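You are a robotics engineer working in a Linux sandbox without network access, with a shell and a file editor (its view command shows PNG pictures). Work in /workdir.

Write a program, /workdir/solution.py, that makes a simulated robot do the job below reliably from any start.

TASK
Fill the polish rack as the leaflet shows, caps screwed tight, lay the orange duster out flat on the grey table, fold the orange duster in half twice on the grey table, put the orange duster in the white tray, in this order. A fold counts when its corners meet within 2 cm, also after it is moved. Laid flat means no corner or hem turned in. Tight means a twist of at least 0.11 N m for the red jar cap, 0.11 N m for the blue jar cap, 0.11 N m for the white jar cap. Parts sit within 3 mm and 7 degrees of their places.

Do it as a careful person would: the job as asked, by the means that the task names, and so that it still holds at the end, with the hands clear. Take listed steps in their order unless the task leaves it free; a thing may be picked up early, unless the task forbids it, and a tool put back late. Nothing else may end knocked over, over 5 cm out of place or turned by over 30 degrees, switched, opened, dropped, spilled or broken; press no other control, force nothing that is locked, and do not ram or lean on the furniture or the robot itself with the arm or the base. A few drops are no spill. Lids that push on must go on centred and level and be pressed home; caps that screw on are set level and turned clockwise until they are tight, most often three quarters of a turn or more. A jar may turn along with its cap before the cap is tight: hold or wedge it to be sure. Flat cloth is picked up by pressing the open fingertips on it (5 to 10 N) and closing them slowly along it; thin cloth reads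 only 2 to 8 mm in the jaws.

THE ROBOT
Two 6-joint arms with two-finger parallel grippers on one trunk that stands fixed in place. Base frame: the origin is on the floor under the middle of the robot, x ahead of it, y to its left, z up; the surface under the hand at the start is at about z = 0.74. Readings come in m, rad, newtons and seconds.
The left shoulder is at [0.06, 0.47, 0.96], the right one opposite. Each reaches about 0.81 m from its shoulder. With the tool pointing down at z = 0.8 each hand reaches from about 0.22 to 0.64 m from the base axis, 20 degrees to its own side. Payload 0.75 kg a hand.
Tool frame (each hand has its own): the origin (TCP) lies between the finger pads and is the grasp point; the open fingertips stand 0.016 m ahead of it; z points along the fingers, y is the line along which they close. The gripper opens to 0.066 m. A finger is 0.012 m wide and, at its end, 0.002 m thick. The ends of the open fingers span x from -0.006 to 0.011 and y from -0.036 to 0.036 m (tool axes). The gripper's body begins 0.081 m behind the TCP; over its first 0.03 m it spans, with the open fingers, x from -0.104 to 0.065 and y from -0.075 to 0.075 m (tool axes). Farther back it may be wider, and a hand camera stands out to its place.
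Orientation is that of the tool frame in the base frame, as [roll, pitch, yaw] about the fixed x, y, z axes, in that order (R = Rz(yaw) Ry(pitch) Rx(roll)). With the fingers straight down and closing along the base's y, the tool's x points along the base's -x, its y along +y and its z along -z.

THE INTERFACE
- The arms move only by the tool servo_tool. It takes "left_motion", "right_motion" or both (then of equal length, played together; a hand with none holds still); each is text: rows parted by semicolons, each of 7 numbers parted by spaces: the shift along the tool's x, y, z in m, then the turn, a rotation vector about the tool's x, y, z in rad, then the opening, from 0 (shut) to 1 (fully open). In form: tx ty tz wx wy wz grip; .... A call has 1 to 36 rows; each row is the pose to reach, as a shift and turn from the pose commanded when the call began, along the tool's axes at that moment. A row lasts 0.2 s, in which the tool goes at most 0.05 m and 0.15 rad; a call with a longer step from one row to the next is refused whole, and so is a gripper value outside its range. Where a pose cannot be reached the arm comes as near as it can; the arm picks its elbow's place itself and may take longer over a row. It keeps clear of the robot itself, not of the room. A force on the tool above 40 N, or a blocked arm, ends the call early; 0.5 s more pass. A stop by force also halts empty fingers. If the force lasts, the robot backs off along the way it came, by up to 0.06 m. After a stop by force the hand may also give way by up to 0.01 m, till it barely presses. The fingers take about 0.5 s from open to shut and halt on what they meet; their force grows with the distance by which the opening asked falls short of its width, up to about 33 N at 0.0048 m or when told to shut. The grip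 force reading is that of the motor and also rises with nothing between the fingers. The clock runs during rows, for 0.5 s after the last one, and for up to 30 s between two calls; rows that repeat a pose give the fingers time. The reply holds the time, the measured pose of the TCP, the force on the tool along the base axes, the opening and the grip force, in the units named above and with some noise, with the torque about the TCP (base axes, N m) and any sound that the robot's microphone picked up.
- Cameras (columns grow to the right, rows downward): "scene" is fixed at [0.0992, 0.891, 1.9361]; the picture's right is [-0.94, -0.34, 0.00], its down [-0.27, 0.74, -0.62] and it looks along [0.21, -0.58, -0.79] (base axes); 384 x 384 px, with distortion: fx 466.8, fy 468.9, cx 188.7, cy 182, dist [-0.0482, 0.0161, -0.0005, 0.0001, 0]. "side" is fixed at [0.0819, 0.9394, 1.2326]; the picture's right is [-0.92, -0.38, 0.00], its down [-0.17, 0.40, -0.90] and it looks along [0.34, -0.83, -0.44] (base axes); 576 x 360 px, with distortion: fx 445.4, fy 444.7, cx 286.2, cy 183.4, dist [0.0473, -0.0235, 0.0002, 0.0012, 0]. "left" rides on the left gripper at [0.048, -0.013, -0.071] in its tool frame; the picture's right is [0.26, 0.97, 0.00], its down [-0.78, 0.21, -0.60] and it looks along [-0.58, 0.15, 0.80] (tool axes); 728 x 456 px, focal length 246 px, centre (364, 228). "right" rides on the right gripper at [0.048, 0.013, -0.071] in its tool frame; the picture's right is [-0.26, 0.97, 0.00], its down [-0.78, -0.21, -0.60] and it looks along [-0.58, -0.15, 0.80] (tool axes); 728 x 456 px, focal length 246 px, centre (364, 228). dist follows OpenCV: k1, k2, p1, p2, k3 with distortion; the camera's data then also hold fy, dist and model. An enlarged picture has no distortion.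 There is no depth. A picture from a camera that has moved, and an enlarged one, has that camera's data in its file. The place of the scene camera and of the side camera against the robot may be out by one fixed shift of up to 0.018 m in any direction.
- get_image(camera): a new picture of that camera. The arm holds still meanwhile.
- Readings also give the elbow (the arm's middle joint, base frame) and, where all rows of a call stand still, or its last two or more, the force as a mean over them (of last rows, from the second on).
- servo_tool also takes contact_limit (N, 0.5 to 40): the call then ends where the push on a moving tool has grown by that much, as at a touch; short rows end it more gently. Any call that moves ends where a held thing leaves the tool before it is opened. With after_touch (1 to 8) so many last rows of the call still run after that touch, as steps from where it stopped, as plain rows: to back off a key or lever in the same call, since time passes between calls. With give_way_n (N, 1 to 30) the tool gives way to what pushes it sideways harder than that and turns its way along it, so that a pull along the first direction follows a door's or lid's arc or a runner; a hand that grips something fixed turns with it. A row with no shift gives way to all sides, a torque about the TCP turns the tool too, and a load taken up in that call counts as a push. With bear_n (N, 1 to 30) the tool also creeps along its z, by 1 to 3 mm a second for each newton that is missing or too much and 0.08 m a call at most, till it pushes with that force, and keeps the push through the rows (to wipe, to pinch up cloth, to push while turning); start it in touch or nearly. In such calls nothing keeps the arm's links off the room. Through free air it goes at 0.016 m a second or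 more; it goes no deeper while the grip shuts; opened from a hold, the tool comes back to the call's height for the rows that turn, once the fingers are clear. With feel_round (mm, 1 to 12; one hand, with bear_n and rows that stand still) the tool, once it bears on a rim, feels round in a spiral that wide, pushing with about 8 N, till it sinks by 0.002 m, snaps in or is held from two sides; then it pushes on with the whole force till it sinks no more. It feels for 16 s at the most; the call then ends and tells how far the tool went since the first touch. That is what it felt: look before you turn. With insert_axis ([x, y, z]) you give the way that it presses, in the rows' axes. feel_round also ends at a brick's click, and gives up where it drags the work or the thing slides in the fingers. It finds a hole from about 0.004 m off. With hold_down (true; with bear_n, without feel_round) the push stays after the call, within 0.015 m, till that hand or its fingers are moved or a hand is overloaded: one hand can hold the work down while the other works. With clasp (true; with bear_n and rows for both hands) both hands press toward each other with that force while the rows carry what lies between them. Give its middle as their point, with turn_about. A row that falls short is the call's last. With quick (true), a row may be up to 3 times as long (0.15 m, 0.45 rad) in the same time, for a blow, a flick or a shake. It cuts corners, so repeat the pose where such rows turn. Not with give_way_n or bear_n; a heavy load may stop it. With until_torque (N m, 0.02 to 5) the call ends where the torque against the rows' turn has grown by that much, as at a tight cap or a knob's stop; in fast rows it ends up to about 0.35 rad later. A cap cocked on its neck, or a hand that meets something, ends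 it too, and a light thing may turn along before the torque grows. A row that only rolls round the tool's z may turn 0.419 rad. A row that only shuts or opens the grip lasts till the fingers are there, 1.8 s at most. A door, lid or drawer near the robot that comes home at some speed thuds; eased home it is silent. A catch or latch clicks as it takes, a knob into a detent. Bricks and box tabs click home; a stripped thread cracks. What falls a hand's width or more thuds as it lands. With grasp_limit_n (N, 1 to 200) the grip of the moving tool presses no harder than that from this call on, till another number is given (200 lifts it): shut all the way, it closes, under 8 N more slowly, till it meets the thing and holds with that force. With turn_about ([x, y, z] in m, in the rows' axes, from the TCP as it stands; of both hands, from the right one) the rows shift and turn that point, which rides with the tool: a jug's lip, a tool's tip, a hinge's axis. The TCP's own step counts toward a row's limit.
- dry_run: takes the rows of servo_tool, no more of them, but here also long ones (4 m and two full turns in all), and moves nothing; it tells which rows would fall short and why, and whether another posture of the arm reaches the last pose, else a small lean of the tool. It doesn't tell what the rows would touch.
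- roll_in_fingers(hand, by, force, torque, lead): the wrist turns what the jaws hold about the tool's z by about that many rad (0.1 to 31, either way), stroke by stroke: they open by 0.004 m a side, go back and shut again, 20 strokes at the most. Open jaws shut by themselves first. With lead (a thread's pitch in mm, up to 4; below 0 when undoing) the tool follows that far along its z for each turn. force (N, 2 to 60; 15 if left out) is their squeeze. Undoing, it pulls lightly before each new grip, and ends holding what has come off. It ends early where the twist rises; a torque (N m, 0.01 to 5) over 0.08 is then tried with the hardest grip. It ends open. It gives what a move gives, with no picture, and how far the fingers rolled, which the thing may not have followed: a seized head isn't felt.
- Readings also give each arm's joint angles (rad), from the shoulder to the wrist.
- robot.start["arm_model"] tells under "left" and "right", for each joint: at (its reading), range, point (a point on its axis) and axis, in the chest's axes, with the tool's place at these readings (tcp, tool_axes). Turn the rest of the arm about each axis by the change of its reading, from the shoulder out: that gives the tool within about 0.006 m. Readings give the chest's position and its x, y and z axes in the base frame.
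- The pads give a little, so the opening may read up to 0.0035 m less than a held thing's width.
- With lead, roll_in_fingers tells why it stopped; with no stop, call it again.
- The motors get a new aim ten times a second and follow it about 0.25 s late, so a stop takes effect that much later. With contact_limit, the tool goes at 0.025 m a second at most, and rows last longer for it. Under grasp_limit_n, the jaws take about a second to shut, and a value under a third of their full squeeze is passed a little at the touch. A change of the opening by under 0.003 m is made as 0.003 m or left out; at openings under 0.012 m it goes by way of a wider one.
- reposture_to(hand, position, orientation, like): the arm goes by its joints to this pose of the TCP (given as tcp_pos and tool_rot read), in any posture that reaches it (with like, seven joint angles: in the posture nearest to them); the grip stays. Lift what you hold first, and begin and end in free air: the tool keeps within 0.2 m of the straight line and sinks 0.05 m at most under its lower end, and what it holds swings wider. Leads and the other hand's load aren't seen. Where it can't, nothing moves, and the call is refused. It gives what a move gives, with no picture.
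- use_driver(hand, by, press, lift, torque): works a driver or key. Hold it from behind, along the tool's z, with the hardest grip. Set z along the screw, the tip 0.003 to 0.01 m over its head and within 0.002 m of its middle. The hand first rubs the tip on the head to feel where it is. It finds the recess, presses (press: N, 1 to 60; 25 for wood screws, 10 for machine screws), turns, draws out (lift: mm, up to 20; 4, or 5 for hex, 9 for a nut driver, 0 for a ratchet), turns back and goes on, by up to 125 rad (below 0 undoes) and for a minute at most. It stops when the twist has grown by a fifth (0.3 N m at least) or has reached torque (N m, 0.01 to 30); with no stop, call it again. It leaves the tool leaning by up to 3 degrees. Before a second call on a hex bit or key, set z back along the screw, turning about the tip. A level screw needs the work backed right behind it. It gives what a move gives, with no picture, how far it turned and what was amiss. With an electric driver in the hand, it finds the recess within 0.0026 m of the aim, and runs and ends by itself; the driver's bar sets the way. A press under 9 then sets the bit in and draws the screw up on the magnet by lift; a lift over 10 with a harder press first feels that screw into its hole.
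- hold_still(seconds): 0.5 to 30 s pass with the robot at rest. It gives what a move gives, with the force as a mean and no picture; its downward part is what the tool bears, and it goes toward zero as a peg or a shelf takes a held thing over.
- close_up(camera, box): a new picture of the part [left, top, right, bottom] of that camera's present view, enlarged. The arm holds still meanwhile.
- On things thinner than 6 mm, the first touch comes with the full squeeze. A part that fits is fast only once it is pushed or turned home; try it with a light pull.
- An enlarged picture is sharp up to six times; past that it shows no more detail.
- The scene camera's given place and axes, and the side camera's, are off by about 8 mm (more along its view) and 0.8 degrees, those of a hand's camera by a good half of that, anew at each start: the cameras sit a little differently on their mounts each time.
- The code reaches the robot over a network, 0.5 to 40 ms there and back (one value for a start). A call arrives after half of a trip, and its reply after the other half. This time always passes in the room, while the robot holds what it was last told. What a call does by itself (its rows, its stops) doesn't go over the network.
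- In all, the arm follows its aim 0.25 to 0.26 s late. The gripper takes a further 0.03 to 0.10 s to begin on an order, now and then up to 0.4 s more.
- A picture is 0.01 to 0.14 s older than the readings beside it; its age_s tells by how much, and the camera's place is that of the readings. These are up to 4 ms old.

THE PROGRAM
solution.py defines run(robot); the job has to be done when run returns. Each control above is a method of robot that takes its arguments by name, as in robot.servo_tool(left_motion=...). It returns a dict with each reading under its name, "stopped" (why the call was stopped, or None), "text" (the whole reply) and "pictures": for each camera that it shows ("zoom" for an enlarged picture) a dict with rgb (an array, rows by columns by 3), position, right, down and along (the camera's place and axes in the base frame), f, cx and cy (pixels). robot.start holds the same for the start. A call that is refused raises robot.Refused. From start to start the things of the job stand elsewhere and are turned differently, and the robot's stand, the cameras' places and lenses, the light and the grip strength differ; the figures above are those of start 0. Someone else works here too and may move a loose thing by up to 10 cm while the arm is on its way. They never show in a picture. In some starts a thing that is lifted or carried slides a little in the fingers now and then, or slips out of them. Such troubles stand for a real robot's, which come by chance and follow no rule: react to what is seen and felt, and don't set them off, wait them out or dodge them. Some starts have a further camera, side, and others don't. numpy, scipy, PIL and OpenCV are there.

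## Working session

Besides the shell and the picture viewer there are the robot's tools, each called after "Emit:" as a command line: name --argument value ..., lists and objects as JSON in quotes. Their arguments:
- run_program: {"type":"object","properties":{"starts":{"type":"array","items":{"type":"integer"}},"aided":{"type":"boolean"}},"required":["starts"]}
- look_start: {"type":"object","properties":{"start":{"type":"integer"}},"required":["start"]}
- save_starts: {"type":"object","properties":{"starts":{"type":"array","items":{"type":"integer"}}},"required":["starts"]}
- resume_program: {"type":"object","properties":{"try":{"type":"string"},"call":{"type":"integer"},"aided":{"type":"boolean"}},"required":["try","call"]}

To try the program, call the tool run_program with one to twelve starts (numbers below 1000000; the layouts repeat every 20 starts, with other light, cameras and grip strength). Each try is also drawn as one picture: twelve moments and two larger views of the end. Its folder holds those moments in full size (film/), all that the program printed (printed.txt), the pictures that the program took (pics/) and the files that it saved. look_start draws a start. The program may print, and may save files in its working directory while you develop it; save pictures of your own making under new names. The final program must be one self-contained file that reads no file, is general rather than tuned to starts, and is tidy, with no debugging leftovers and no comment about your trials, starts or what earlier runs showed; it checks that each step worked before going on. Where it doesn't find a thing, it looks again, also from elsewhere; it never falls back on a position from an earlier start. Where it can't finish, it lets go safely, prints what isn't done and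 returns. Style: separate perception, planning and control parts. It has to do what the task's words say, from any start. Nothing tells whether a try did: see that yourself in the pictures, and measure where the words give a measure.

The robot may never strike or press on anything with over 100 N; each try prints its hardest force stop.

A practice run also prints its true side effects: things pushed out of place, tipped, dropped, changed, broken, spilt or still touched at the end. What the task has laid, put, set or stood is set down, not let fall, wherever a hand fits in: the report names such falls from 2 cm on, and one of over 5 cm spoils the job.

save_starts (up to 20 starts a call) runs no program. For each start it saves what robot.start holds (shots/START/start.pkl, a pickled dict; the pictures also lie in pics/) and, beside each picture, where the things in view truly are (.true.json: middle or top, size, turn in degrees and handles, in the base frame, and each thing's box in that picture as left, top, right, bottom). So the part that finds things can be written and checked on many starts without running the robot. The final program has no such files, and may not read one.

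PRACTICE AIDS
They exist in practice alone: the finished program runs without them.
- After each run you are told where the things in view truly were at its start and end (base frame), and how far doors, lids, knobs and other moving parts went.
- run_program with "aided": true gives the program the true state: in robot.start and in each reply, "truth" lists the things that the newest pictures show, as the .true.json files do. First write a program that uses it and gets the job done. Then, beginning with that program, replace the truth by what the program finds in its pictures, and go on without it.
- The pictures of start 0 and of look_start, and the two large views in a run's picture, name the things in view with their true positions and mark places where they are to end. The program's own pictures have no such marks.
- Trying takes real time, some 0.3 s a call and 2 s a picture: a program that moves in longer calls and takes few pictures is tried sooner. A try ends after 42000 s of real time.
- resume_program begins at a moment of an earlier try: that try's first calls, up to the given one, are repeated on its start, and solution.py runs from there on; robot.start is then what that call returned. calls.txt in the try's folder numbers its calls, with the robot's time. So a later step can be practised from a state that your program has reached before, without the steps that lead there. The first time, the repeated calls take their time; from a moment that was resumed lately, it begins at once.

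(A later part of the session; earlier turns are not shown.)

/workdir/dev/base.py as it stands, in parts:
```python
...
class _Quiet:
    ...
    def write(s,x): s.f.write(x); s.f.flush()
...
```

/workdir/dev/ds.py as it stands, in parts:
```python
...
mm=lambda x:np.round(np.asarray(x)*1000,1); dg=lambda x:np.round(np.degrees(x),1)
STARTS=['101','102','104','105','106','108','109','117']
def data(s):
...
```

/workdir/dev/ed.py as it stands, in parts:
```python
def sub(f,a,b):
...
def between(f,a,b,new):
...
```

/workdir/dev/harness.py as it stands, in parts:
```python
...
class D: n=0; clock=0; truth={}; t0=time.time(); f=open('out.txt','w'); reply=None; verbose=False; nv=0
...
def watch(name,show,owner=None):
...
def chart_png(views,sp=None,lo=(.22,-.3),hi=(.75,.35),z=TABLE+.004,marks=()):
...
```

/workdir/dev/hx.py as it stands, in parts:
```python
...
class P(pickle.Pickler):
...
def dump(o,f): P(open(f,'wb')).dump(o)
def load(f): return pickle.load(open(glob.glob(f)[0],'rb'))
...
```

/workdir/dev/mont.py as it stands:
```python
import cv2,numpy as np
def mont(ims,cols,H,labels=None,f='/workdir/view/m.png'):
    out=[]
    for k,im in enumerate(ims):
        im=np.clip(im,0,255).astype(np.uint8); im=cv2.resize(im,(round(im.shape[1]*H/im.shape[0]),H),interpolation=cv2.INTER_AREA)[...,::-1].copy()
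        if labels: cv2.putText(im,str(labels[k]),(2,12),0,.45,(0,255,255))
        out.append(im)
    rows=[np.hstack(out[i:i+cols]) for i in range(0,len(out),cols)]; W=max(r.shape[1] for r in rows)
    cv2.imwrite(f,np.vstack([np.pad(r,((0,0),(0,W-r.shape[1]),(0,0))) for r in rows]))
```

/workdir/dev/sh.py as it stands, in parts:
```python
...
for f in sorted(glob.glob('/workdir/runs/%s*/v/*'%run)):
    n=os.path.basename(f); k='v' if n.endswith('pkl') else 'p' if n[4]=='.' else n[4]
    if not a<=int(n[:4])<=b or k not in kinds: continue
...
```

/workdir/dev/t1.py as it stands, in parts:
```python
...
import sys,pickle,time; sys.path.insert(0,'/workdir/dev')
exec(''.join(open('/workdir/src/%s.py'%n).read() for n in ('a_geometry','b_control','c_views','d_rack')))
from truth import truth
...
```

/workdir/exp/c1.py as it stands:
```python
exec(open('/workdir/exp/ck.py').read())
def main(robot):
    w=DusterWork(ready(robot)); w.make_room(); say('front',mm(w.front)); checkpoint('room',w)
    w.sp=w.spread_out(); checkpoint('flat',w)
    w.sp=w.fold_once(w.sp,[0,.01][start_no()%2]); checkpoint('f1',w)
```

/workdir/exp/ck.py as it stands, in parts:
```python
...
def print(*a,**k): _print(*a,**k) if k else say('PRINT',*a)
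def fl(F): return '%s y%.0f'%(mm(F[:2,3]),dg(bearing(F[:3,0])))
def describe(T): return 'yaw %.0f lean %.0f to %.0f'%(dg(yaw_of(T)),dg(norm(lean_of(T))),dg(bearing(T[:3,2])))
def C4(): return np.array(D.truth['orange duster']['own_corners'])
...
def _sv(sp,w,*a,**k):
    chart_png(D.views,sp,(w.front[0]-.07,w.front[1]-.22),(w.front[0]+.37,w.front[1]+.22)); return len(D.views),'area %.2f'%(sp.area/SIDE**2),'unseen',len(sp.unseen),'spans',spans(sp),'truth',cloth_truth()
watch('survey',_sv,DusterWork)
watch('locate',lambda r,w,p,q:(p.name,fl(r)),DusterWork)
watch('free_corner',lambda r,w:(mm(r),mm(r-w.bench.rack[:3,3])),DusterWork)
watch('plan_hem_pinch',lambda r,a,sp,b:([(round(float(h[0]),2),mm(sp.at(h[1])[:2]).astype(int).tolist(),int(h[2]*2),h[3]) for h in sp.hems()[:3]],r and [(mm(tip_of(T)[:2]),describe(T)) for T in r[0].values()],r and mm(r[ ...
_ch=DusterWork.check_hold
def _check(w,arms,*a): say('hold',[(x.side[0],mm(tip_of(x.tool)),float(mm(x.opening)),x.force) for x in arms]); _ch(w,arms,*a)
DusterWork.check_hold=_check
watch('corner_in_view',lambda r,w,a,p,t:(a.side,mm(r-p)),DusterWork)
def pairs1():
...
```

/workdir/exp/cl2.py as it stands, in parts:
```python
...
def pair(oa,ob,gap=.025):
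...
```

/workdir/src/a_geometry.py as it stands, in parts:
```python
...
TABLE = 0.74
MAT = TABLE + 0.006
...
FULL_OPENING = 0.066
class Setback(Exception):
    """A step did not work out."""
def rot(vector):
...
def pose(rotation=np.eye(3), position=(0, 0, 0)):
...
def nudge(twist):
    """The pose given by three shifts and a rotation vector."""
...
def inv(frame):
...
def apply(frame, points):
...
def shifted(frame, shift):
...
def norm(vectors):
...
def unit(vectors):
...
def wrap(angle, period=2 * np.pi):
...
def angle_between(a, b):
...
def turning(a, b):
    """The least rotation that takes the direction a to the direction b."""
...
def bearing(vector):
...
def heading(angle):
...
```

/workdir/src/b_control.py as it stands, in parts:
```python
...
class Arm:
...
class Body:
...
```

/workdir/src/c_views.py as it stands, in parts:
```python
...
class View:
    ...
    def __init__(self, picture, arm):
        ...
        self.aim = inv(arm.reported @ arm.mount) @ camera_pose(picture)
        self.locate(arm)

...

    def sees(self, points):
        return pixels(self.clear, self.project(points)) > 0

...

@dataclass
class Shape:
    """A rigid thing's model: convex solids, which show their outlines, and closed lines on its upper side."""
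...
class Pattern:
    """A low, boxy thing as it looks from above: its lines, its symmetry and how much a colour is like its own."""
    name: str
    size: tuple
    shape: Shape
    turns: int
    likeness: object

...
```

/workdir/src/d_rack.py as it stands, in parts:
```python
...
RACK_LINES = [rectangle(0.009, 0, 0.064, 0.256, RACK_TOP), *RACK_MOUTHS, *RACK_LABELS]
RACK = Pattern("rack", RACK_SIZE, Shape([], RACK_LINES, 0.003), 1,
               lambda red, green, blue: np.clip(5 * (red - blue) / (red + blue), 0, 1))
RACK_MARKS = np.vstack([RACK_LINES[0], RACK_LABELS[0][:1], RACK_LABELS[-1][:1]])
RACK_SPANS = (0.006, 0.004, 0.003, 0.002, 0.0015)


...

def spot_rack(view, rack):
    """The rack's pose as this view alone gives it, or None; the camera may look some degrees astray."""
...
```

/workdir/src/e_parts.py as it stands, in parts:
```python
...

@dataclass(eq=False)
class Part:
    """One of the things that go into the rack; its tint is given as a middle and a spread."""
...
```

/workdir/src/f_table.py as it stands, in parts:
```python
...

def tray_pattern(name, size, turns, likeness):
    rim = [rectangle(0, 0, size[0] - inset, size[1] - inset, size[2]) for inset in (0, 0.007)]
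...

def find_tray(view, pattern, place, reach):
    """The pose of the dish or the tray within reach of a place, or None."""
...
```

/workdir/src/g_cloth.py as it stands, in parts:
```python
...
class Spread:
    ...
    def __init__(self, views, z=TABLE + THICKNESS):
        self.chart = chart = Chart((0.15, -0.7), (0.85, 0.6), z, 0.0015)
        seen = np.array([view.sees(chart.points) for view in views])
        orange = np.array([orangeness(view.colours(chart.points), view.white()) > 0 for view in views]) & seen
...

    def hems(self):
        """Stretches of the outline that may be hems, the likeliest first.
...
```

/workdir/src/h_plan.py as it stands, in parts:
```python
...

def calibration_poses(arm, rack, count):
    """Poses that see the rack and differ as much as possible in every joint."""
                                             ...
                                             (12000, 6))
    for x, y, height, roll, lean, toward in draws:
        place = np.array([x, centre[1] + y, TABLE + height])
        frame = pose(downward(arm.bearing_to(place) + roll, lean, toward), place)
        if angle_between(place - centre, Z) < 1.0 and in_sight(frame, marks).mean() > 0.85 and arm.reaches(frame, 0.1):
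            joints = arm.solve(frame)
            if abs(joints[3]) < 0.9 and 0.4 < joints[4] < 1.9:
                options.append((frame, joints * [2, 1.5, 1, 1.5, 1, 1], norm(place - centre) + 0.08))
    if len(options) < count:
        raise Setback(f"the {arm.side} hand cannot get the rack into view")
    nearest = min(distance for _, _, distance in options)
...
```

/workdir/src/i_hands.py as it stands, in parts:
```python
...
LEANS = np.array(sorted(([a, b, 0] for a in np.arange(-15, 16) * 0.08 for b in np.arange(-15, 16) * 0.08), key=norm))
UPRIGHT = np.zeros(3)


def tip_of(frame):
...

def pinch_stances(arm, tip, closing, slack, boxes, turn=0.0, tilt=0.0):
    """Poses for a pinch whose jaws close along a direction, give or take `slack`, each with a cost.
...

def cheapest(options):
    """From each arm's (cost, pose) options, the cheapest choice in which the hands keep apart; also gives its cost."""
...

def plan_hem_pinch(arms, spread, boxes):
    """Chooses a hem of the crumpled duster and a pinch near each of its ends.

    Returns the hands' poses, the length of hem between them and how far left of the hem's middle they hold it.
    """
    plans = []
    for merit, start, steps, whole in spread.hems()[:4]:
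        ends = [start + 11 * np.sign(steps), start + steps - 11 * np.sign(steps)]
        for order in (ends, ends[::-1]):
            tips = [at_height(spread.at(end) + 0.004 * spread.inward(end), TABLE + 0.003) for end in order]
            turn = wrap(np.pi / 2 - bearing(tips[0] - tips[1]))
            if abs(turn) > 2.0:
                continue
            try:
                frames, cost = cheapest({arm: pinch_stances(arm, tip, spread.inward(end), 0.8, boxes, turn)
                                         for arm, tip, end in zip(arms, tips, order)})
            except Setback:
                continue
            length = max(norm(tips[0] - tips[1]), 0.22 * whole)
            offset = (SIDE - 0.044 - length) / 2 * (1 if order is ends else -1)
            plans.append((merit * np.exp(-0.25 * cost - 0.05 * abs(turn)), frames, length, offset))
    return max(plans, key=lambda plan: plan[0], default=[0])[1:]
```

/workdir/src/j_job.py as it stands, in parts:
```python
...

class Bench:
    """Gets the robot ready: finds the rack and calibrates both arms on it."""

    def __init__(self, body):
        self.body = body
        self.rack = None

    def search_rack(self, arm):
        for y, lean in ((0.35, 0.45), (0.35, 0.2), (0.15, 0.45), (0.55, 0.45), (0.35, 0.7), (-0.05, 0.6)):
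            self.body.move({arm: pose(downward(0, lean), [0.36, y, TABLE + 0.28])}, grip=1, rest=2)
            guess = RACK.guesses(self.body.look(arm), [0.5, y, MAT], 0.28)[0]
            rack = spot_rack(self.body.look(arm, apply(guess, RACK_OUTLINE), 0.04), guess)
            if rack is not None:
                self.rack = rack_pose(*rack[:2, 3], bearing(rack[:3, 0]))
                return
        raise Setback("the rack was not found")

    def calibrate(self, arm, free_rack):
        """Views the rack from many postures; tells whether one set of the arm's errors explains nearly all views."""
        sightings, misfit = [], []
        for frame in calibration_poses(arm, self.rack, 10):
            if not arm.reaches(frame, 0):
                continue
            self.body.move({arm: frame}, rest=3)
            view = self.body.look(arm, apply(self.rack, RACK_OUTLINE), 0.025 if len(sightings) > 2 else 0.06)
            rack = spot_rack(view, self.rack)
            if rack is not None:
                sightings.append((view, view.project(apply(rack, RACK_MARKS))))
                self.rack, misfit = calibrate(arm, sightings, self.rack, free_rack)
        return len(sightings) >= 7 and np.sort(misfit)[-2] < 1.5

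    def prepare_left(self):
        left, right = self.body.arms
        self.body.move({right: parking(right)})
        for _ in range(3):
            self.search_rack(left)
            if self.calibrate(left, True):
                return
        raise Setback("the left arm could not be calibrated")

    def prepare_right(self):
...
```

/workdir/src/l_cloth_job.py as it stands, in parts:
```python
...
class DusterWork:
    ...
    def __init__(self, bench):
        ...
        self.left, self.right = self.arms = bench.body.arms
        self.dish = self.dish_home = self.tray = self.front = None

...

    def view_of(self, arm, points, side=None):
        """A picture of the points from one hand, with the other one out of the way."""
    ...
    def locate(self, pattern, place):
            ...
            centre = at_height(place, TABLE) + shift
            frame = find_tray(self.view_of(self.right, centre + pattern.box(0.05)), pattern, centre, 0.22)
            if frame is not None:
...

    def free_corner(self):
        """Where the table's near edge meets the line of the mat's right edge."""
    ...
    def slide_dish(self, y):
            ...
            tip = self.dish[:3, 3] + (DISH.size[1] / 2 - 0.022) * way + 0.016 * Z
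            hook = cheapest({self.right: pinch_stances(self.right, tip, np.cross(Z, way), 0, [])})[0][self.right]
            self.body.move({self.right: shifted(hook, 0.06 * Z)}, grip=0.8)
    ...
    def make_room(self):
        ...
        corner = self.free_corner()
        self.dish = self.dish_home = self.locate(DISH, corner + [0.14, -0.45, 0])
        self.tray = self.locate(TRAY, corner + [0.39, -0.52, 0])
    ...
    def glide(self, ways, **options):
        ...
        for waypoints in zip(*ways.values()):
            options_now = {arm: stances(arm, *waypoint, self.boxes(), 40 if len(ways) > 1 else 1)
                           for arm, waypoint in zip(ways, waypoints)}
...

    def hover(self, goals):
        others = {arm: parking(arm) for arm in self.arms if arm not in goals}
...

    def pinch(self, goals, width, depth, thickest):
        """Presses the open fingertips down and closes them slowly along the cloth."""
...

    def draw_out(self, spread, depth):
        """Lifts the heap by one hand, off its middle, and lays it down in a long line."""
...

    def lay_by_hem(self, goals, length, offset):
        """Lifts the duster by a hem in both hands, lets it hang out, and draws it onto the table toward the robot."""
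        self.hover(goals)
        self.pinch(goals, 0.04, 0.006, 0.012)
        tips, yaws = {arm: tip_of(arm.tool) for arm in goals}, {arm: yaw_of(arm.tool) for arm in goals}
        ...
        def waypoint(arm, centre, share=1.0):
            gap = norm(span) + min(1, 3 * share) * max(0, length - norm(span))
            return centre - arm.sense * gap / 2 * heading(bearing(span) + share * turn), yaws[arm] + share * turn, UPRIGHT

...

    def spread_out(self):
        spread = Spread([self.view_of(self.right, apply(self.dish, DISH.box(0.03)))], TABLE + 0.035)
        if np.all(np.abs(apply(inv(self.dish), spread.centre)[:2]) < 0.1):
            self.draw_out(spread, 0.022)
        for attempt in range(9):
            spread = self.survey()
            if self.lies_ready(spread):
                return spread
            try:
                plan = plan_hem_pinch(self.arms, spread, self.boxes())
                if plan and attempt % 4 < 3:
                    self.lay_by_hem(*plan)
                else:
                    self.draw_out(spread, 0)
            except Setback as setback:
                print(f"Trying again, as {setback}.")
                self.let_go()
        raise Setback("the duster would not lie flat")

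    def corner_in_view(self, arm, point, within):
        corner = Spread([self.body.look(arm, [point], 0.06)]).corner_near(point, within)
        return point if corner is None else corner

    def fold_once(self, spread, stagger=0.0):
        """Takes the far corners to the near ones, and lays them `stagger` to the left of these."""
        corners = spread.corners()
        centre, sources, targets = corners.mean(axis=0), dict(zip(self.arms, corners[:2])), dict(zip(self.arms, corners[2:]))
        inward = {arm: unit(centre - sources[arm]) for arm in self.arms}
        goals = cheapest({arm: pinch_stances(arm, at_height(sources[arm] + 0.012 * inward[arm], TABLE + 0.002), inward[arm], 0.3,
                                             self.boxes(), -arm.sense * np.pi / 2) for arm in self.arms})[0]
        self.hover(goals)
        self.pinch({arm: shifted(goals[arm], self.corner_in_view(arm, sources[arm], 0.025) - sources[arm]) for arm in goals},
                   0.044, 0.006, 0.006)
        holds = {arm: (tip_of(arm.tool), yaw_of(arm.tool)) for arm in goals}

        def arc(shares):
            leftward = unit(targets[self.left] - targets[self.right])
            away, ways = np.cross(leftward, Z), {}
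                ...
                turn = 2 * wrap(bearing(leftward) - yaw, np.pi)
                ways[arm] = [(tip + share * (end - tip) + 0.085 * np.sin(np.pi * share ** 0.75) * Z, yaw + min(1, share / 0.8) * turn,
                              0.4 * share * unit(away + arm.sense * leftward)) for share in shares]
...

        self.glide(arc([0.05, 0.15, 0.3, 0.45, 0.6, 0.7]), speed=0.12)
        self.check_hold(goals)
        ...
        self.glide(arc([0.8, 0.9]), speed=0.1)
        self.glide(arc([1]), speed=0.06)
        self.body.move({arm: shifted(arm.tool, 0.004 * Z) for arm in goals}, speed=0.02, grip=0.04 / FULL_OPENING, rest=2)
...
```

View /workdir/view/m.png

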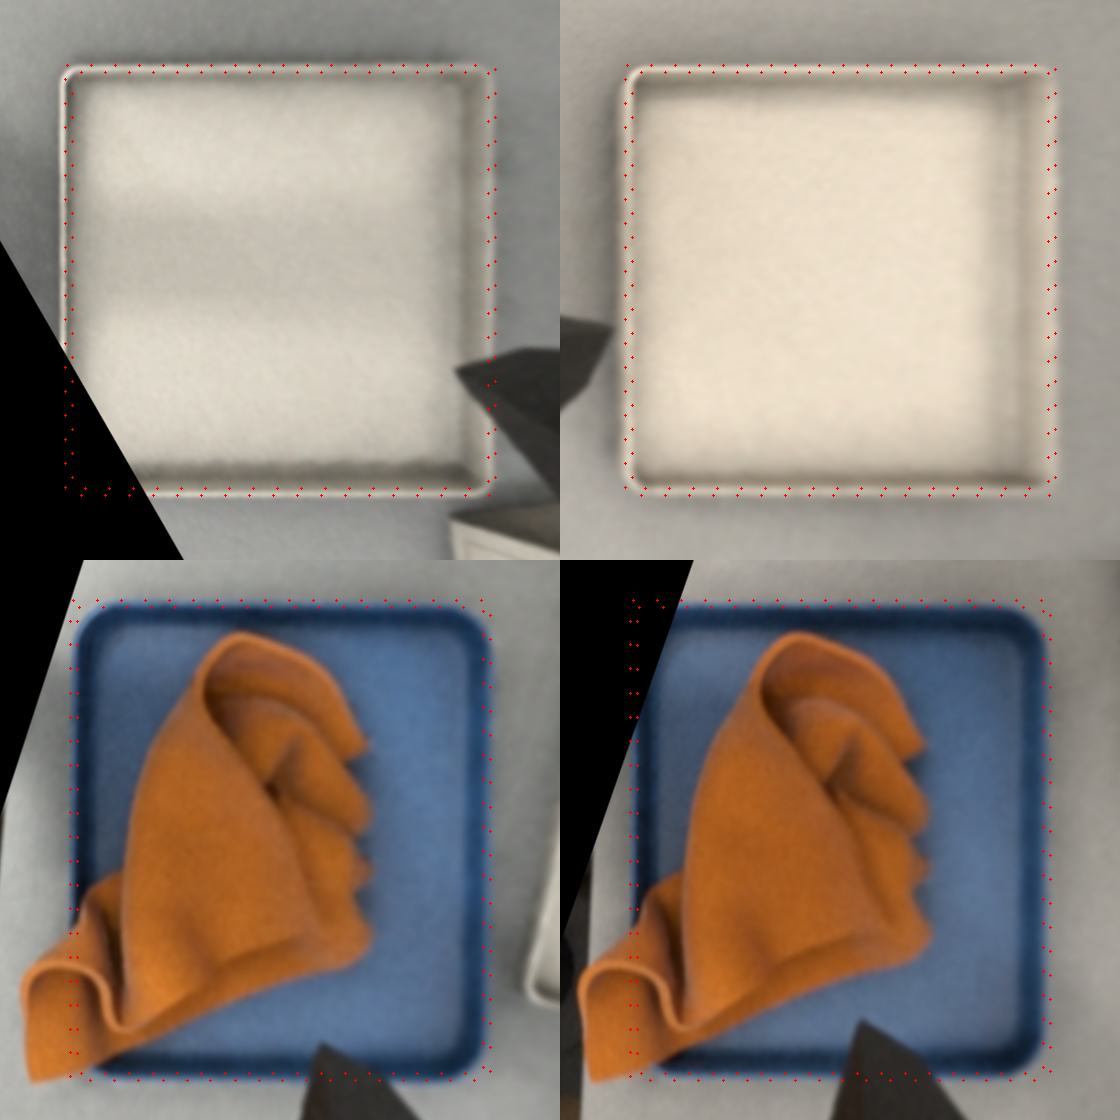

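```bash
cd /workdir
cat > /tmp/e.py <<'E'
exec(open('dev/ed.py').read())
# ---- patterns can be spotted and used for calibration
sub('c_views','@dataclass\nclass Pattern:','@dataclass(eq=False)\nclass Pattern:')
s=open('src/c_views.py').read().rstrip('\n')+'\n'
s+='''
    def spot(self, view, frame):
        """The pose as this view alone gives it, or None; the camera may look some degrees astray."""
        def about_eye(turn):
            return pose(turn, view.eye - turn @ view.eye)

        centre = apply(frame, self.size[2] * Z)
        sight = centre - view.eye
        guesses = [about_eye(rot(roll * unit(sight))) @ shifted(frame, farther * sight)
                   for roll in np.radians([-8, -4, 0, 4, 8]) for farther in (-0.06, 0, 0.06)]
        fits = [fit_shape([view], self.shape, about_eye(turning(sight, sight + shift)) @ guess, (0.006, 0.004, 0.003, 0.002, 0.0015))
                for guess, shift in self.slide(view, pose(turning(Z, -sight), centre), 0.1, guesses)[:4]]
        best = max(fits, key=lambda fit: fit.merit)
        return best.frame if best.visible > 0.45 and best.matched > 0.5 and best.frame[2, 2] > 0.97 else None


'''
open('src/c_views.py','w').write(s)
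s=open('src/d_rack.py').read()
s=s[:s.index('def spot_rack(')]+'''def calibrate(arm, sightings, frames, free):
    """Fits the arm's errors, and the pose of the `free` pattern, to sightings; returns each sighting's misfit.

    A sighting is a view, a pattern and the pixels of its upper corners. `frames` holds the patterns' poses.
    """
    slack = np.r_[0.02, 0.02, 0.02, 0.06, 0.06, 0.06, [0.01] * 3, [0.008] * 3, [0.01] * 3]
    slack[[0, 6, 7]] *= 0.1 if free is RACK else 2

    def placed(pattern, values):
        return frames[pattern] @ nudge([values[15], values[16], 0, 0, 0, values[17]]) if pattern is free else frames[pattern]

    def misses(values):
        errors, mount = values[:15], arm.true_mount(values[:15])
        pixel_misses = [(view.project(apply(placed(pattern, values), pattern.marks), arm.true_tool(view.joints, errors) @ mount @ view.aim)
                         - seen).ravel() * FOCAL / view.focal for view, pattern, seen in sightings]
        return np.r_[np.concatenate(pixel_misses), 0.5 * errors / slack, values[15:]]

    fit = least_squares(misses, np.r_[arm.errors, 0, 0, 0], x_scale=0.01)
    fit = least_squares(misses, fit.x, loss="cauchy", x_scale=0.01)
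    arm.errors = fit.x[:15]
    frames.update({pattern: placed(pattern, fit.x) for pattern in frames})
    return np.abs(fit.fun[:-18]).reshape(len(sightings), -1).mean(axis=1)


'''
s=s.replace('''RACK = Pattern("rack", RACK_SIZE, Shape([], RACK_LINES, 0.003), 1,
''','''RACK_MARKS = np.vstack([RACK_LINES[0], RACK_LABELS[0][:1], RACK_LABELS[-1][:1]])
RACK = Pattern("rack", RACK_SIZE, Shape([], RACK_LINES, 0.003), RACK_MARKS, 1,
''').replace('''RACK_MARKS = np.vstack([RACK_LINES[0], RACK_LABELS[0][:1], RACK_LABELS[-1][:1]])
RACK_SPANS = (0.006, 0.004, 0.003, 0.002, 0.0015)
''','').replace('its upper corners','its marks')
open('src/d_rack.py','w').write(s)
sub('c_views','    shape: Shape\n    turns: int','    shape: Shape\n    marks: np.ndarray\n    turns: int')
sub('c_views','its lines, its symmetry and','its lines, six marks, its symmetry and')
between('f_table','def tray_pattern(','def find_tray(','''def tray_pattern(name, size, radius, insets, turns, likeness):
    bend = [radius * heading(angle) for angle in np.linspace(0, 2 * np.pi, 16, endpoint=False) + np.pi / 16]
    rims = [np.array([point + np.sign(point) * [size[0] / 2 - radius - inset, size[1] / 2 - radius - inset, 0] + size[2] * Z
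                      for point in bend]) for inset in insets]
    return Pattern(name, size, Shape([], rims, 0.003), along_outline(rectangle(0, 0, *size), sum(size[:2]) / 3)[0], turns, likeness)


DISH = tray_pattern("dish", (0.21, 0.24, 0.03), 0.018, [0], 2, lambda red, green, blue: np.clip(4 * (blue - red) / (blue + red), 0, 1))
TRAY = tray_pattern("tray", (0.215, 0.215, 0.025), 0.008, [0, 0.004], 4,
                    lambda red, green, blue: np.clip(6 * (np.minimum(red, blue) - 1), -0.5, 1))


''')
between('h_plan','def calibration_poses(','    for x, y, height, roll','''def calibration_poses(arm, pattern, frame, count):
    """Poses that see the pattern and differ as much as possible in every joint."""
    centre, in_sight, options = frame[:3, 3], sight_test(arm), []
    marks = apply(frame, pattern.shape.edges(Z)[0][::12])
    steepest = 0.45 if norm(centre - arm.shoulder) < 0.7 else 0.8
    low, high = ([0.22, -0.55], [centre[0], 0.15]) if pattern is RACK else ([centre[0] - 0.08, -0.1], [centre[0] + 0.15, 0.15])
    draws = np.random.default_rng(0).uniform([*low, 0.14, -1.7, 0, -np.pi], [*high, 0.42, 1.7, steepest, np.pi], (12000, 6))
''')
sub('h_plan','cannot get the rack into view','cannot get the {pattern.name} into view')
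s=open('src/h_plan.py').read()
s=s.replace('''        frame = pose(downward(arm.bearing_to(place) + roll, lean, toward), place)
        if angle_between(place - centre, Z) < 1.0 and in_sight(frame, marks).mean() > 0.85 and arm.reaches(frame, 0.1):
            joints = arm.solve(frame)
            if abs(joints[3]) < 0.9 and 0.4 < joints[4] < 1.9:
                options.append((frame, joints''','''        tool = pose(downward(arm.bearing_to(place) + roll, lean, toward), place)
        if angle_between(place - centre, Z) < 1.0 and in_sight(tool, marks).mean() > 0.85 and arm.reaches(tool, 0.1):
            joints = arm.solve(tool)
            if abs(joints[3]) < 0.9 and 0.4 < joints[4] < 1.9:
                options.append((tool, joints''')
open('src/h_plan.py','w').write(s)
between('j_job','class Bench:','@@@','') if False else None
s=open('src/j_job.py').read()
s=s[:s.index('class Bench:')]+'''class Bench:
    """Knows where the rack, the dish and the tray stand, and calibrates the arms on them."""

    def __init__(self, body):
        self.body = body
        self.rack = self.dish = self.tray = None

    def view_of(self, arm, points, side=None):
        """A picture of the points from one hand, with the other one out of the way."""
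        goals = {arm: vantage(arm, points, side)}
        for other in set(self.body.arms) - {arm}:
            if min(norm(other.tool[:3, 3] - place) for place in (goals[arm][:3, 3], np.mean(points, axis=0))) < 0.38:
                goals[other] = parking(other)
        self.body.move(goals, grip=1, rest=1)
        return self.body.look(arm)

    def search_rack(self, arm):
        for y, lean in ((0.35, 0.45), (0.35, 0.2), (0.15, 0.45), (0.55, 0.45), (0.35, 0.7), (-0.05, 0.6)):
            self.body.move({arm: pose(downward(0, lean), [0.36, y, TABLE + 0.28])}, grip=1, rest=2)
            guess = RACK.guesses(self.body.look(arm), [0.5, y, MAT], 0.28)[0]
            rack = RACK.spot(self.body.look(arm, apply(guess, RACK_OUTLINE), 0.04), guess)
            if rack is not None:
                self.rack = rack_pose(*rack[:2, 3], bearing(rack[:3, 0]))
                return
        raise Setback("the rack was not found")

    def locate(self, pattern, place):
        """Finds the dish or the tray near a place, or else farther off, and measures it from over its middle."""
        for shift in ([0, 0, 0], [0, 0.15, 0], [0, -0.15, 0], [-0.12, 0, 0], [0.1, 0, 0]):
            centre = at_height(place, TABLE) + shift
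            frame = find_tray(self.view_of(self.body.right, centre + pattern.box(0.05)), pattern, centre, 0.22)
            if frame is not None:
                frame = find_tray(self.view_of(self.body.right, apply(frame, pattern.box(0.015))), pattern, frame[:3, 3], 0.11)
            if frame is not None:
                return frame
        raise Setback(f"the {pattern.name} was not found")

    def sight(self, arm, pattern, frames, free, sightings):
        """Views a pattern from many postures; tells whether one set of the arm's errors explains nearly all views."""
        misfit, earlier = [], len(sightings)
        for tool in calibration_poses(arm, pattern, frames[pattern], 10 if pattern is RACK else 7):
            if arm.reaches(tool, 0):
                self.body.move({arm: tool}, rest=3)
                view = self.body.look(arm, apply(frames[pattern], pattern.marks), 0.025 if len(sightings) > 2 else 0.06)
                frame = pattern.spot(view, frames[pattern])
                if frame is not None:
                    sightings.append((view, pattern, view.project(apply(frame, pattern.marks))))
                    misfit = calibrate(arm, sightings, frames, free)
        return len(sightings) - earlier >= (7 if pattern is RACK else 4) and np.sort(misfit)[-2] < 1.5

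    def prepare_left(self):
        left, right = self.body.arms
        self.body.move({right: parking(right)})
        for _ in range(3):
            self.search_rack(left)
            frames = {RACK: self.rack}
            if self.sight(left, RACK, frames, RACK, []):
                self.rack = frames[RACK]
                return
        raise Setback("the left arm could not be calibrated")

    def prepare_right(self):
        """The rack ties the right arm to the left one, and the dish gives it its height over the table."""
        left, right = self.body.arms
        for _ in range(3):
            self.body.move({left: parking(left)})
            frames, sightings = {RACK: self.rack}, []
            if self.sight(right, RACK, frames, None, sightings):
                frames[DISH] = self.locate(DISH, right.shoulder + [0.35, 0.17, 0])
                if self.sight(right, DISH, frames, DISH, sightings):
                    self.dish = frames[DISH]
                    self.body.move({right: parking(right)})
                    return
            self.body.move({right: parking(right)})
            self.search_rack(left)
        raise Setback("the right arm could not be calibrated")


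'''
open('src/j_job.py','w').write(s)

# ---- spread
sub('c_views','''    def sees(self, points):
        return pixels(self.clear, self.project(points)) > 0''','''    def sees(self, points, margin=0.0):
        """Which points are in sight, by a margin in radians."""
        size = 1 + 2 * round(margin * self.focal)
        return pixels(cv2.erode(self.clear, np.ones((size, size))) if margin else self.clear, self.project(points)) > 0''')
sub('g_cloth','view.sees(chart.points) for','view.sees(chart.points, 0.02) for')
between('g_cloth','    def hems(self):','@@@','') if False else None
s=open('src/g_cloth.py').read()
s=s[:s.index('    def hems(self):')]+'''    def handle(self, index, corner):
        """Where the inner fingertip lands for a pinch at a corner or a hem, the way inward, and its leeway."""
        inward = unit(unit(self.at(index + 12) - self.at(index)) + unit(self.at(index - 12) - self.at(index))) if corner else self.inward(index)
        return at_height(self.at(index) + (0.031 if corner else 0.024) * inward, TABLE), inward, 0.95 if corner else 0.6

    def handle_pairs(self):
        """Pairs of places that may lie on one hem, the likeliest first.

        Each comes with its merit and with how far apart the hands may draw it. The first place is a corner.
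        """
        (indices, likeness), found = self.tips(), []
        likeness = 0.1 + 0.9 * likeness
        for a, b in itertools.combinations(range(len(indices)), 2):
            chord, steps = norm(self.at(indices[a]) - self.at(indices[b])), indices[b] - indices[a]
            way = STEP * min(steps, len(self.outline) - steps)
            merit = likeness[a] * likeness[b] * (0.6 + 0.4 * np.exp(-((way - SIDE) / 0.03) ** 2)) * np.interp(chord, [0.1, 0.15, 0.28, 0.3], [0, 1, 1, 0.1])
            if merit > 0:
                found.append((merit, [self.handle(indices[k], True) for k in (a, b)], 0.22 if merit > 0.2 else chord - 0.02))
        for k, sense in itertools.product(range(len(indices)), (1, -1)):
            for steps in range(20, 132, 2):
                stretch = self.at(indices[k] + sense * np.arange(steps + 1)) - self.at(indices[k])
                if norm(np.cross(stretch, unit(stretch[-1]))).max() > 0.008:
                    break
            if steps * STEP > 0.14:
                handles = [self.handle(indices[k], True), self.handle(indices[k] + sense * (steps - 14), False)]
                found.append((0.5 * likeness[k] * steps * STEP / SIDE, handles, 0))
        return sorted(found, key=lambda pair: -pair[0])


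'''
open('src/g_cloth.py','w').write(s)

between('i_hands','def pinch_stances(','def cheapest(','''def pinch_stances(arm, inner, inward, slack, width, boxes, turn=0.0, tilts=(0.0,)):
    """Poses with one fingertip at `inner` and the other outward of it, give or take `slack`, each with a cost.

    The wrist keeps room for a later `turn`. A tilt makes the fingers point that much inward.
    """
    found = []
    for stray, half in itertools.product(np.unique(np.linspace(-slack, slack, 7)), (-np.pi / 2, np.pi / 2)):
        closing = heading(bearing(inward) + stray)
        tip, yaw = inner - width / 2 * closing, bearing(closing) + half
        roll = wrap(yaw - arm.bearing_to(tip))
        for lean, tilt in itertools.product(np.arange(-0.6, 0.95, 0.125), tilts) if max(abs(roll), abs(roll + turn)) < 2.4 else []:
            frame = at_tip(tip, yaw, lean * heading(yaw) + tilt * closing)
            if usable(arm, frame, boxes) and arm.reaches(shifted(frame, 0.06 * Z)):
                found.append((0.6 * stray ** 2 + 0.5 * lean ** 2 + 2 * abs(tilt - tilts[0]) + 0.05 * (abs(roll) + abs(roll + turn)), frame))
    if not found:
        raise Setback(f"the {arm.side} hand cannot pinch at {np.round(inner, 2)}")
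    return found


''')
s=open('src/i_hands.py').read()
s=s[:s.index('def plan_hem_pinch(')]+'''def plan_hem_pinch(arms, spread, boxes):
    """Chooses two places on the crumpled duster for the hands, if there are any.

    Returns the hands' poses, how far apart to draw them, and how far left of the hem's middle they then are.
    """
    best = (0,)
    for merit, handles, length in spread.handle_pairs()[:8]:
        for sense in (1, -1):
            span = sense * (handles[0][0] - handles[1][0])
            turn = wrap(np.pi / 2 - bearing(span))
            if abs(turn) > 2.0 or merit < best[0]:
                continue
            try:
                frames, cost = cheapest({arm: pinch_stances(arm, *handle, PINCH_WIDTH, boxes, turn, (0, 0.15, -0.12))
                                         for arm, handle in zip(arms, handles[::sense])})
            except Setback:
                continue
            offset = 0 if length else sense * max(0, 0.225 - norm(span)) / 2
            best = max(best, (merit * np.exp(-0.2 * cost - 0.05 * abs(turn)), frames, length, offset), key=lambda plan: plan[0])
    return best[1:]


'''
s=s.replace('UPRIGHT = np.zeros(3)\n','UPRIGHT = np.zeros(3)\nPINCH_WIDTH = 0.042\n')
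open('src/i_hands.py','w').write(s)

f='l_cloth_job'
between(f,'    def view_of(','    def free_corner(','')
s=open('src/%s.py'%f).read()
s=s.replace('self.view_of(','self.bench.view_of(').replace('self.locate(','self.bench.locate(').replace('self.dish_home','self.home').replace('self.dish','self.bench.dish').replace('self.tray','self.bench.tray').replace('self.home','self.dish_home')
s=s.replace('self.bench.dish = self.dish_home = self.bench.tray = self.front = None','self.dish_home = self.front = None').replace('corner + [0.14, -0.45, 0])','self.bench.dish[:3, 3])')
s=s.replace('pinch_stances(self.right, tip, np.cross(Z, way), 0, [])','pinch_stances(self.right, tip, np.cross(Z, way), 0, 0, [])')
s=s.replace('40 if len(ways) > 1 else 1','60 if len(ways) > 1 else 1')
open('src/%s.py'%f,'w').write(s)
between(f,'    def draw_out(','    def lay_by_hem(','''    def draw_out(self, arm):
        """Lifts the duster by the hand that holds it, and lays it down in a line that runs away from the robot."""
        yaw = yaw_of(arm.tool)
        self.glide({arm: [(at_height(tip_of(arm.tool), TABLE + height), yaw, UPRIGHT) for height in (0.2, 0.38)]})
        self.check_hold([arm])
        self.glide({arm: [(self.front + [0.01, 0, 0.38], yaw, UPRIGHT)]}, rest=2)
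        self.glide({arm: [(self.front + [0.01 + x, 0, z], yaw, UPRIGHT)
                          for x, z in ((0, 0.3), (0.05, 0.22), (0.11, 0.14), (0.18, 0.07), (0.24, 0.04))]}, speed=0.15)
        self.body.set_grip([arm], 0.035)
        self.withdraw({arm: UPRIGHT})

    def take_from(self, box, attempt):
        """Takes the duster out of the dish or the tray, if it lies there; later attempts reach deeper, nearer its middle."""
        heap = Spread([self.bench.view_of(self.right, apply(box, DISH.box(0.04)))], TABLE + 0.03)
        if heap.area < 0.05 * SIDE ** 2 or np.abs(apply(inv(box), heap.centre)[:2]).max() > 0.11:
            return False
        outward = heap.outline[np.argmax(norm(heap.outline - heap.centre))] - heap.centre
        local = np.clip(apply(inv(box), heap.centre + 0.4 * 0.6 ** attempt * outward), -0.062, 0.062)
        tip = at_height(apply(box, local), TABLE + max(0.008, 0.018 - 0.005 * attempt))
        goals = cheapest({self.right: pinch_stances(self.right, tip, np.cross(outward, Z), 0.8, 0, self.boxes())})[0]
        self.hover(goals, 0.09, 0.05)
        self.body.move(goals, speed=0.06)
        self.body.set_grip([self.right], 0, 4, grasp_limit_n=FULL_FORCE)
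        self.check_hold(goals)
        self.draw_out(self.right)
        return True

    def take_by_one_hand(self, spread):
        """Pinches the likeliest corner in reach, or else the duster's middle, and draws the duster out from there."""
        indices, likeness = spread.tips()
        handles = [spread.handle(index, True) for index in indices[np.argsort(-likeness)][:3]] + [(at_height(spread.centre, TABLE), Y, 1.5)]
        for handle in handles:
            arm = min(self.arms, key=lambda arm: norm(arm.shoulder - handle[0]))
            try:
                goals = cheapest({arm: pinch_stances(arm, *handle, PINCH_WIDTH, self.boxes(), 0, (0, 0.15, -0.12))})[0]
            except Setback:
                continue
            self.hover(goals)
            self.pinch(goals, PINCH_WIDTH, 0.005, 0.04)
            return self.draw_out(arm)
        raise Setback("the duster lies out of reach")

''')
between(f,'    def hover(','    def pinch(','''    def hover(self, goals, height=0.06, opening=FULL_OPENING):
        others = {arm: parking(arm) for arm in self.arms if arm not in goals}
        self.body.move({arm: shifted(frame, height * Z) for arm, frame in goals.items()} | others, grip=opening / FULL_OPENING)

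''')
sub(f,'self.pinch(goals, 0.04, 0.006, 0.012)','self.pinch(goals, PINCH_WIDTH, 0.005, 0.014)')
sub(f,'''            return centre - arm.sense * gap / 2 * heading(bearing(span) + share * turn), yaws[arm] + share * turn, UPRIGHT''',
'''            toward = arm.sense * heading(bearing(span) + share * turn)
            return centre - gap / 2 * toward, yaws[arm] + share * turn, 4 * max(0, 0.21 - gap) * toward''')
between(f,'    def spread_out(','    def corner_in_view(','''    def spread_out(self):
        """Takes the duster from where it is and lays it out again and again, until it is flat."""
        boxes, takes = [self.bench.dish], 0
        for attempt in range(20):
            try:
                if boxes and self.take_from(boxes[0], takes):
                    takes = 0
                boxes = []
                spread = self.survey()
                if self.lies_ready(spread):
                    return spread
                boxes = [box for box in (self.bench.dish, self.bench.tray) if np.abs(apply(inv(box), spread.centre)[:2]).max() < 0.1]
                plan = not boxes and attempt % 5 < 4 and plan_hem_pinch(self.arms, spread, self.boxes())
                if plan:
                    self.lay_by_hem(*plan)
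                elif not boxes:
                    self.take_by_one_hand(spread)
            except Setback as setback:
                print(f"Trying again, as {setback}.")
                takes += bool(boxes)
                self.let_go()
        raise Setback("the duster would not lie flat")

''')
between(f,'    def corner_in_view(','        holds = {arm','''    def corner_in_view(self, arm, point, within):
        return Spread([self.body.look(arm, [point], 0.06)]).corner_near(point, within)

    def fold_once(self, spread, stagger=0.0):
        """Takes the far corners to the near ones, and lays them `stagger` to the left of these."""
        corners = spread.corners()
        centre, sources, targets = corners.mean(axis=0), dict(zip(self.arms, corners[:2])), dict(zip(self.arms, corners[2:]))
        inward = {arm: unit(centre - sources[arm]) for arm in self.arms}
        goals = cheapest({arm: pinch_stances(arm, at_height(sources[arm] + 0.034 * inward[arm], TABLE), inward[arm], 0.3, 0.044,
                                             self.boxes(), -arm.sense * np.pi / 2) for arm in self.arms})[0]
        self.hover(goals)
        for arm in goals:
            corner = self.corner_in_view(arm, sources[arm], 0.025)
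            if corner is None:
                raise Setback("a corner of the duster is not where it was")
            goals[arm] = shifted(goals[arm], corner - sources[arm])
        self.pinch(goals, 0.044, 0.005, 0.006)
''')
sub(f,'yaw + min(1, share / 0.8) * turn,','yaw + np.clip(1.25 * share - 0.15, 0, 1) * turn,')
between(f,'        self.glide(arc([0.05,','        self.glide(arc([1])','''        unseen = list(goals)
        for shares in ([0.05, 0.15, 0.3, 0.45, 0.6], [0.72], [0.82, 0.92]):
            for arm in list(unseen) if shares[0] > 0.6 else []:
                corner = self.corner_in_view(arm, targets[arm] + 0.01 * X, 0.04)
                if corner is not None:
                    targets[arm] = corner
                    unseen.remove(arm)
            self.glide(arc(shares), speed=0.12)
            self.check_hold(goals)
''')
s=open('exp/ck.py').read()
s=s.replace("(p.name,fl(r)),DusterWork)","(p.name,fl(r)),Bench)")
a=s.index("watch('plan_hem_pinch'"); b=s.index('_ch=Duster')
s=s[:a]+'''watch('plan_hem_pinch',lambda r,a,sp,b:([(*mm(sp.at(i)[:2]).astype(int).tolist(),round(float(l),2)) for i,l in zip(*sp.tips())],r and [(mm(tip_of(T)[:2]).astype(int),describe(T)) for T in r[0].values()],r and mm(r[1:])))
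def _sg(r,b,arm,p,fr,free,S):
    if p is DISH: hx.dump((arm,S,fr),'sight.pkl') if False else hx.dump((arm,[(v,q.name,x) for v,q,x in S],{q.name:F for q,F in fr.items()}),'sight.pkl')
    return arm.side,p.name,r,len(S),np.round(D.mis,1),mm(arm.errors[6:12])
_cal=calibrate
def calibrate(*a): D.mis=_cal(*a); return D.mis
watch('sight',_sg,Bench)
'''+s[b:]
s=s.replace("(a.side,mm(r-p))","(a.side,r is not None and mm(r-p))")
s=s.replace("chart_png(D.views,sp,","hx.dump((D.views,C4(),w),'v/%04ds.spr'%D.n); chart_png(D.views,sp,")
open('exp/ck.py','w').write(s)
E
python /tmp/e.py; sed -i "s/k='v' if n.endswith('pkl') else/k='v' if n.endswith('pkl') else 's' if n.endswith('spr') else/" dev/sh.py; ./build.py c1 && cat > /tmp/a.py <<'E'
exec(open('/workdir/dev/ds.py').read())
w=hx.load('/workdir/runs/044_start401/ck_room.pkl')[0]; w.bench.dish=w.dish; w.bench.tray=w.tray
for ns in ((71,73,75),(88,90),(103,105),(114,116),(128,130)):
    V=[hx.load(f) for n in range(ns[0]-2,ns[-1]+1) for f in glob.glob('/workdir/runs/044_start401/v/%04d.pkl'%n)]
    t0=time.time(); sp=Spread(V); r=plan_hem_pinch(w.arms,sp,w.boxes())
    print(len(V),[(*mm(sp.at(i)[:2]).astype(int).tolist(),round(float(l),2)) for i,l in zip(*sp.tips())],r and [mm(tip_of(T)[:2]) for T in r[0].values()],r and r[1:],round(time.time()-t0,1))
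for run,n in (('044_start401',54),('044_start406',55)):
    v=hx.load('/workdir/runs/%s/v/%04d.pkl'%(run,n)); w=hx.load('/workdir/runs/%s/ck_room.pkl'%run)[0]
    F=DISH.spot(v,w.dish_home); print(F is not None and mm(F[:3,3]), fit_shape([v],DISH.shape,F,(.0015,)).matched, len(calibration_poses(w.right,DISH,w.dish_home,7)))
print(DISH.marks)
E
python /tmp/a.py
```

```text
3 [(643, 25, 0.64), (635, 55, 0.18), (460, 104, 0.98), (401, 64, 0.11), (346, -11, 0.91)] [array([461.2,  92. ]), array([356.5,  -3.2])] (0.22, 0) 0.6
2 [(588, 93, 0.71), (405, 80, 0.61), (387, 46, 0.82), (413, -3, 0.19), (482, -64, 0.83)] [array([583.5,  85.1]), array([487.2, -55.5])] (0.22, 0) 1.0
2 [(440, -95, 0.11), (536, 25, 0.93), (335, 204, 0.99), (243, -67, 0.13)] [array([336.4, 194.3]), array([526.6,  17.9])] (0.22, 0) 0.3
2 [(451, -97, 0.07), (547, 13, 0.62), (354, 199, 0.98), (246, -67, 0.43), (277, -93, 0.07)] [array([354.8, 189.4]), array([536.3,   6.7])] (0.22, 0) 0.3
2 [(423, -87, 0.48), (532, 114, 0.91), (374, 85, 0.96), (377, -61, 0.17)] [array([534.9, 104.4]), array([387.4,  83. ])] (0.22, 0) 0.4
[ 403.8 -274.6  732.3] 0.706959706959707 7
[ 453.  -212.8  731.8] 0.5772357723577236 7
[[-0.03 -0.12  0.03]
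 [ 0.1  -0.1   0.03]
 [ 0.1   0.05  0.03]
 [ 0.03  0.12  0.03]
 [-0.1   0.1   0.03]
 [-0.1  -0.04  0.03]]
```

```bash
cd /workdir && cat > /tmp/a.py <<'E'
exec(open('/workdir/dev/ds.py').read())
def measure(v,F):
    out=[]
    for ax,h,L in ((0,.105,.09),(1,.12,.075)):
        e=[]
        for s in (-1,1):
            t=np.linspace(-L,L,25); d=np.arange(-.014,.014,.0002); P=np.zeros((25,len(d),3)); P[...,ax]=s*(h+d); P[...,1-ax]=t[:,None]; P[...,2]=.03
            W=apply(F,P); ok=v.sees(W).all(1); c=v.colours(W); b=(c[...,2]-c[...,0])/(c[...,2]+c[...,0]+1); r=c[...,0]
            ok&=(b[:,:30].max(1)>.1)&(b.min(1)>-.2)
            if ok.sum()<6: e.append(np.nan); continue
            g=np.gradient(cv2.GaussianBlur(r,(5,1),0),axis=1); e.append(np.median(d[np.argmax(g,1)][ok]))
        out.append(mm(2*h+sum(e)))
    return out,mm(apply(inv(F),v.eye)).astype(int)
for s in STARTS:
    S=data(s)
    for k,v in enumerate(S['table']+S['survey']):
        t=S.get('truth2',S['truth1']).get('blue dish')
        if not t: continue
        F=S['map']@pose(rot(np.radians(t['yaw']+90)*Z),at_height(t['centre'],TABLE)); F[2,3]=TABLE
        m=measure(v,F)
        if not np.isnan(m[0]).all(): print(s,'R' if k<len(S['table'])-1 else 'L',*m)
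E
python /tmp/a.py
```

```text
101 R [np.float64(205.2), np.float64(234.0)] [ -2  -2 411]
102 R [np.float64(206.2), np.float64(236.8)] [ 20  13 412]
102 L [np.float64(207.0), np.float64(nan)] [  71 -112  380]
104 R [np.float64(nan), np.float64(236.7)] [ 34  38 417]
104 R [np.float64(211.0), np.float64(nan)] [154 -63 383]
104 L [np.float64(nan), np.float64(228.9)] [-150  959  307]
105 R [np.float64(204.8), np.float64(233.7)] [-22 -88 411]
105 R [np.float64(207.0), np.float64(nan)] [-45 184 407]
106 R [np.float64(206.1), np.float64(nan)] [ -26 -156  415]
106 R [np.float64(205.8), np.float64(235.2)] [-87 101 402]
108 R [np.float64(206.0), np.float64(nan)] [  54 -175  412]
108 R [np.float64(205.5), np.float64(nan)] [-99  57 401]
109 R [np.float64(205.6), np.float64(235.0)] [-23 -17 414]
109 R [np.float64(205.4), np.float64(nan)] [  92 -116  385]
109 R [np.float64(nan), np.float64(243.8)] [-88 241 408]
117 R [np.float64(205.6), np.float64(235.5)] [-21  74 410]
117 R [np.float64(nan), np.float64(236.4)] [ 155 -102  383]
117 L [np.float64(nan), np.float64(232.5)] [-89 936 308]
```

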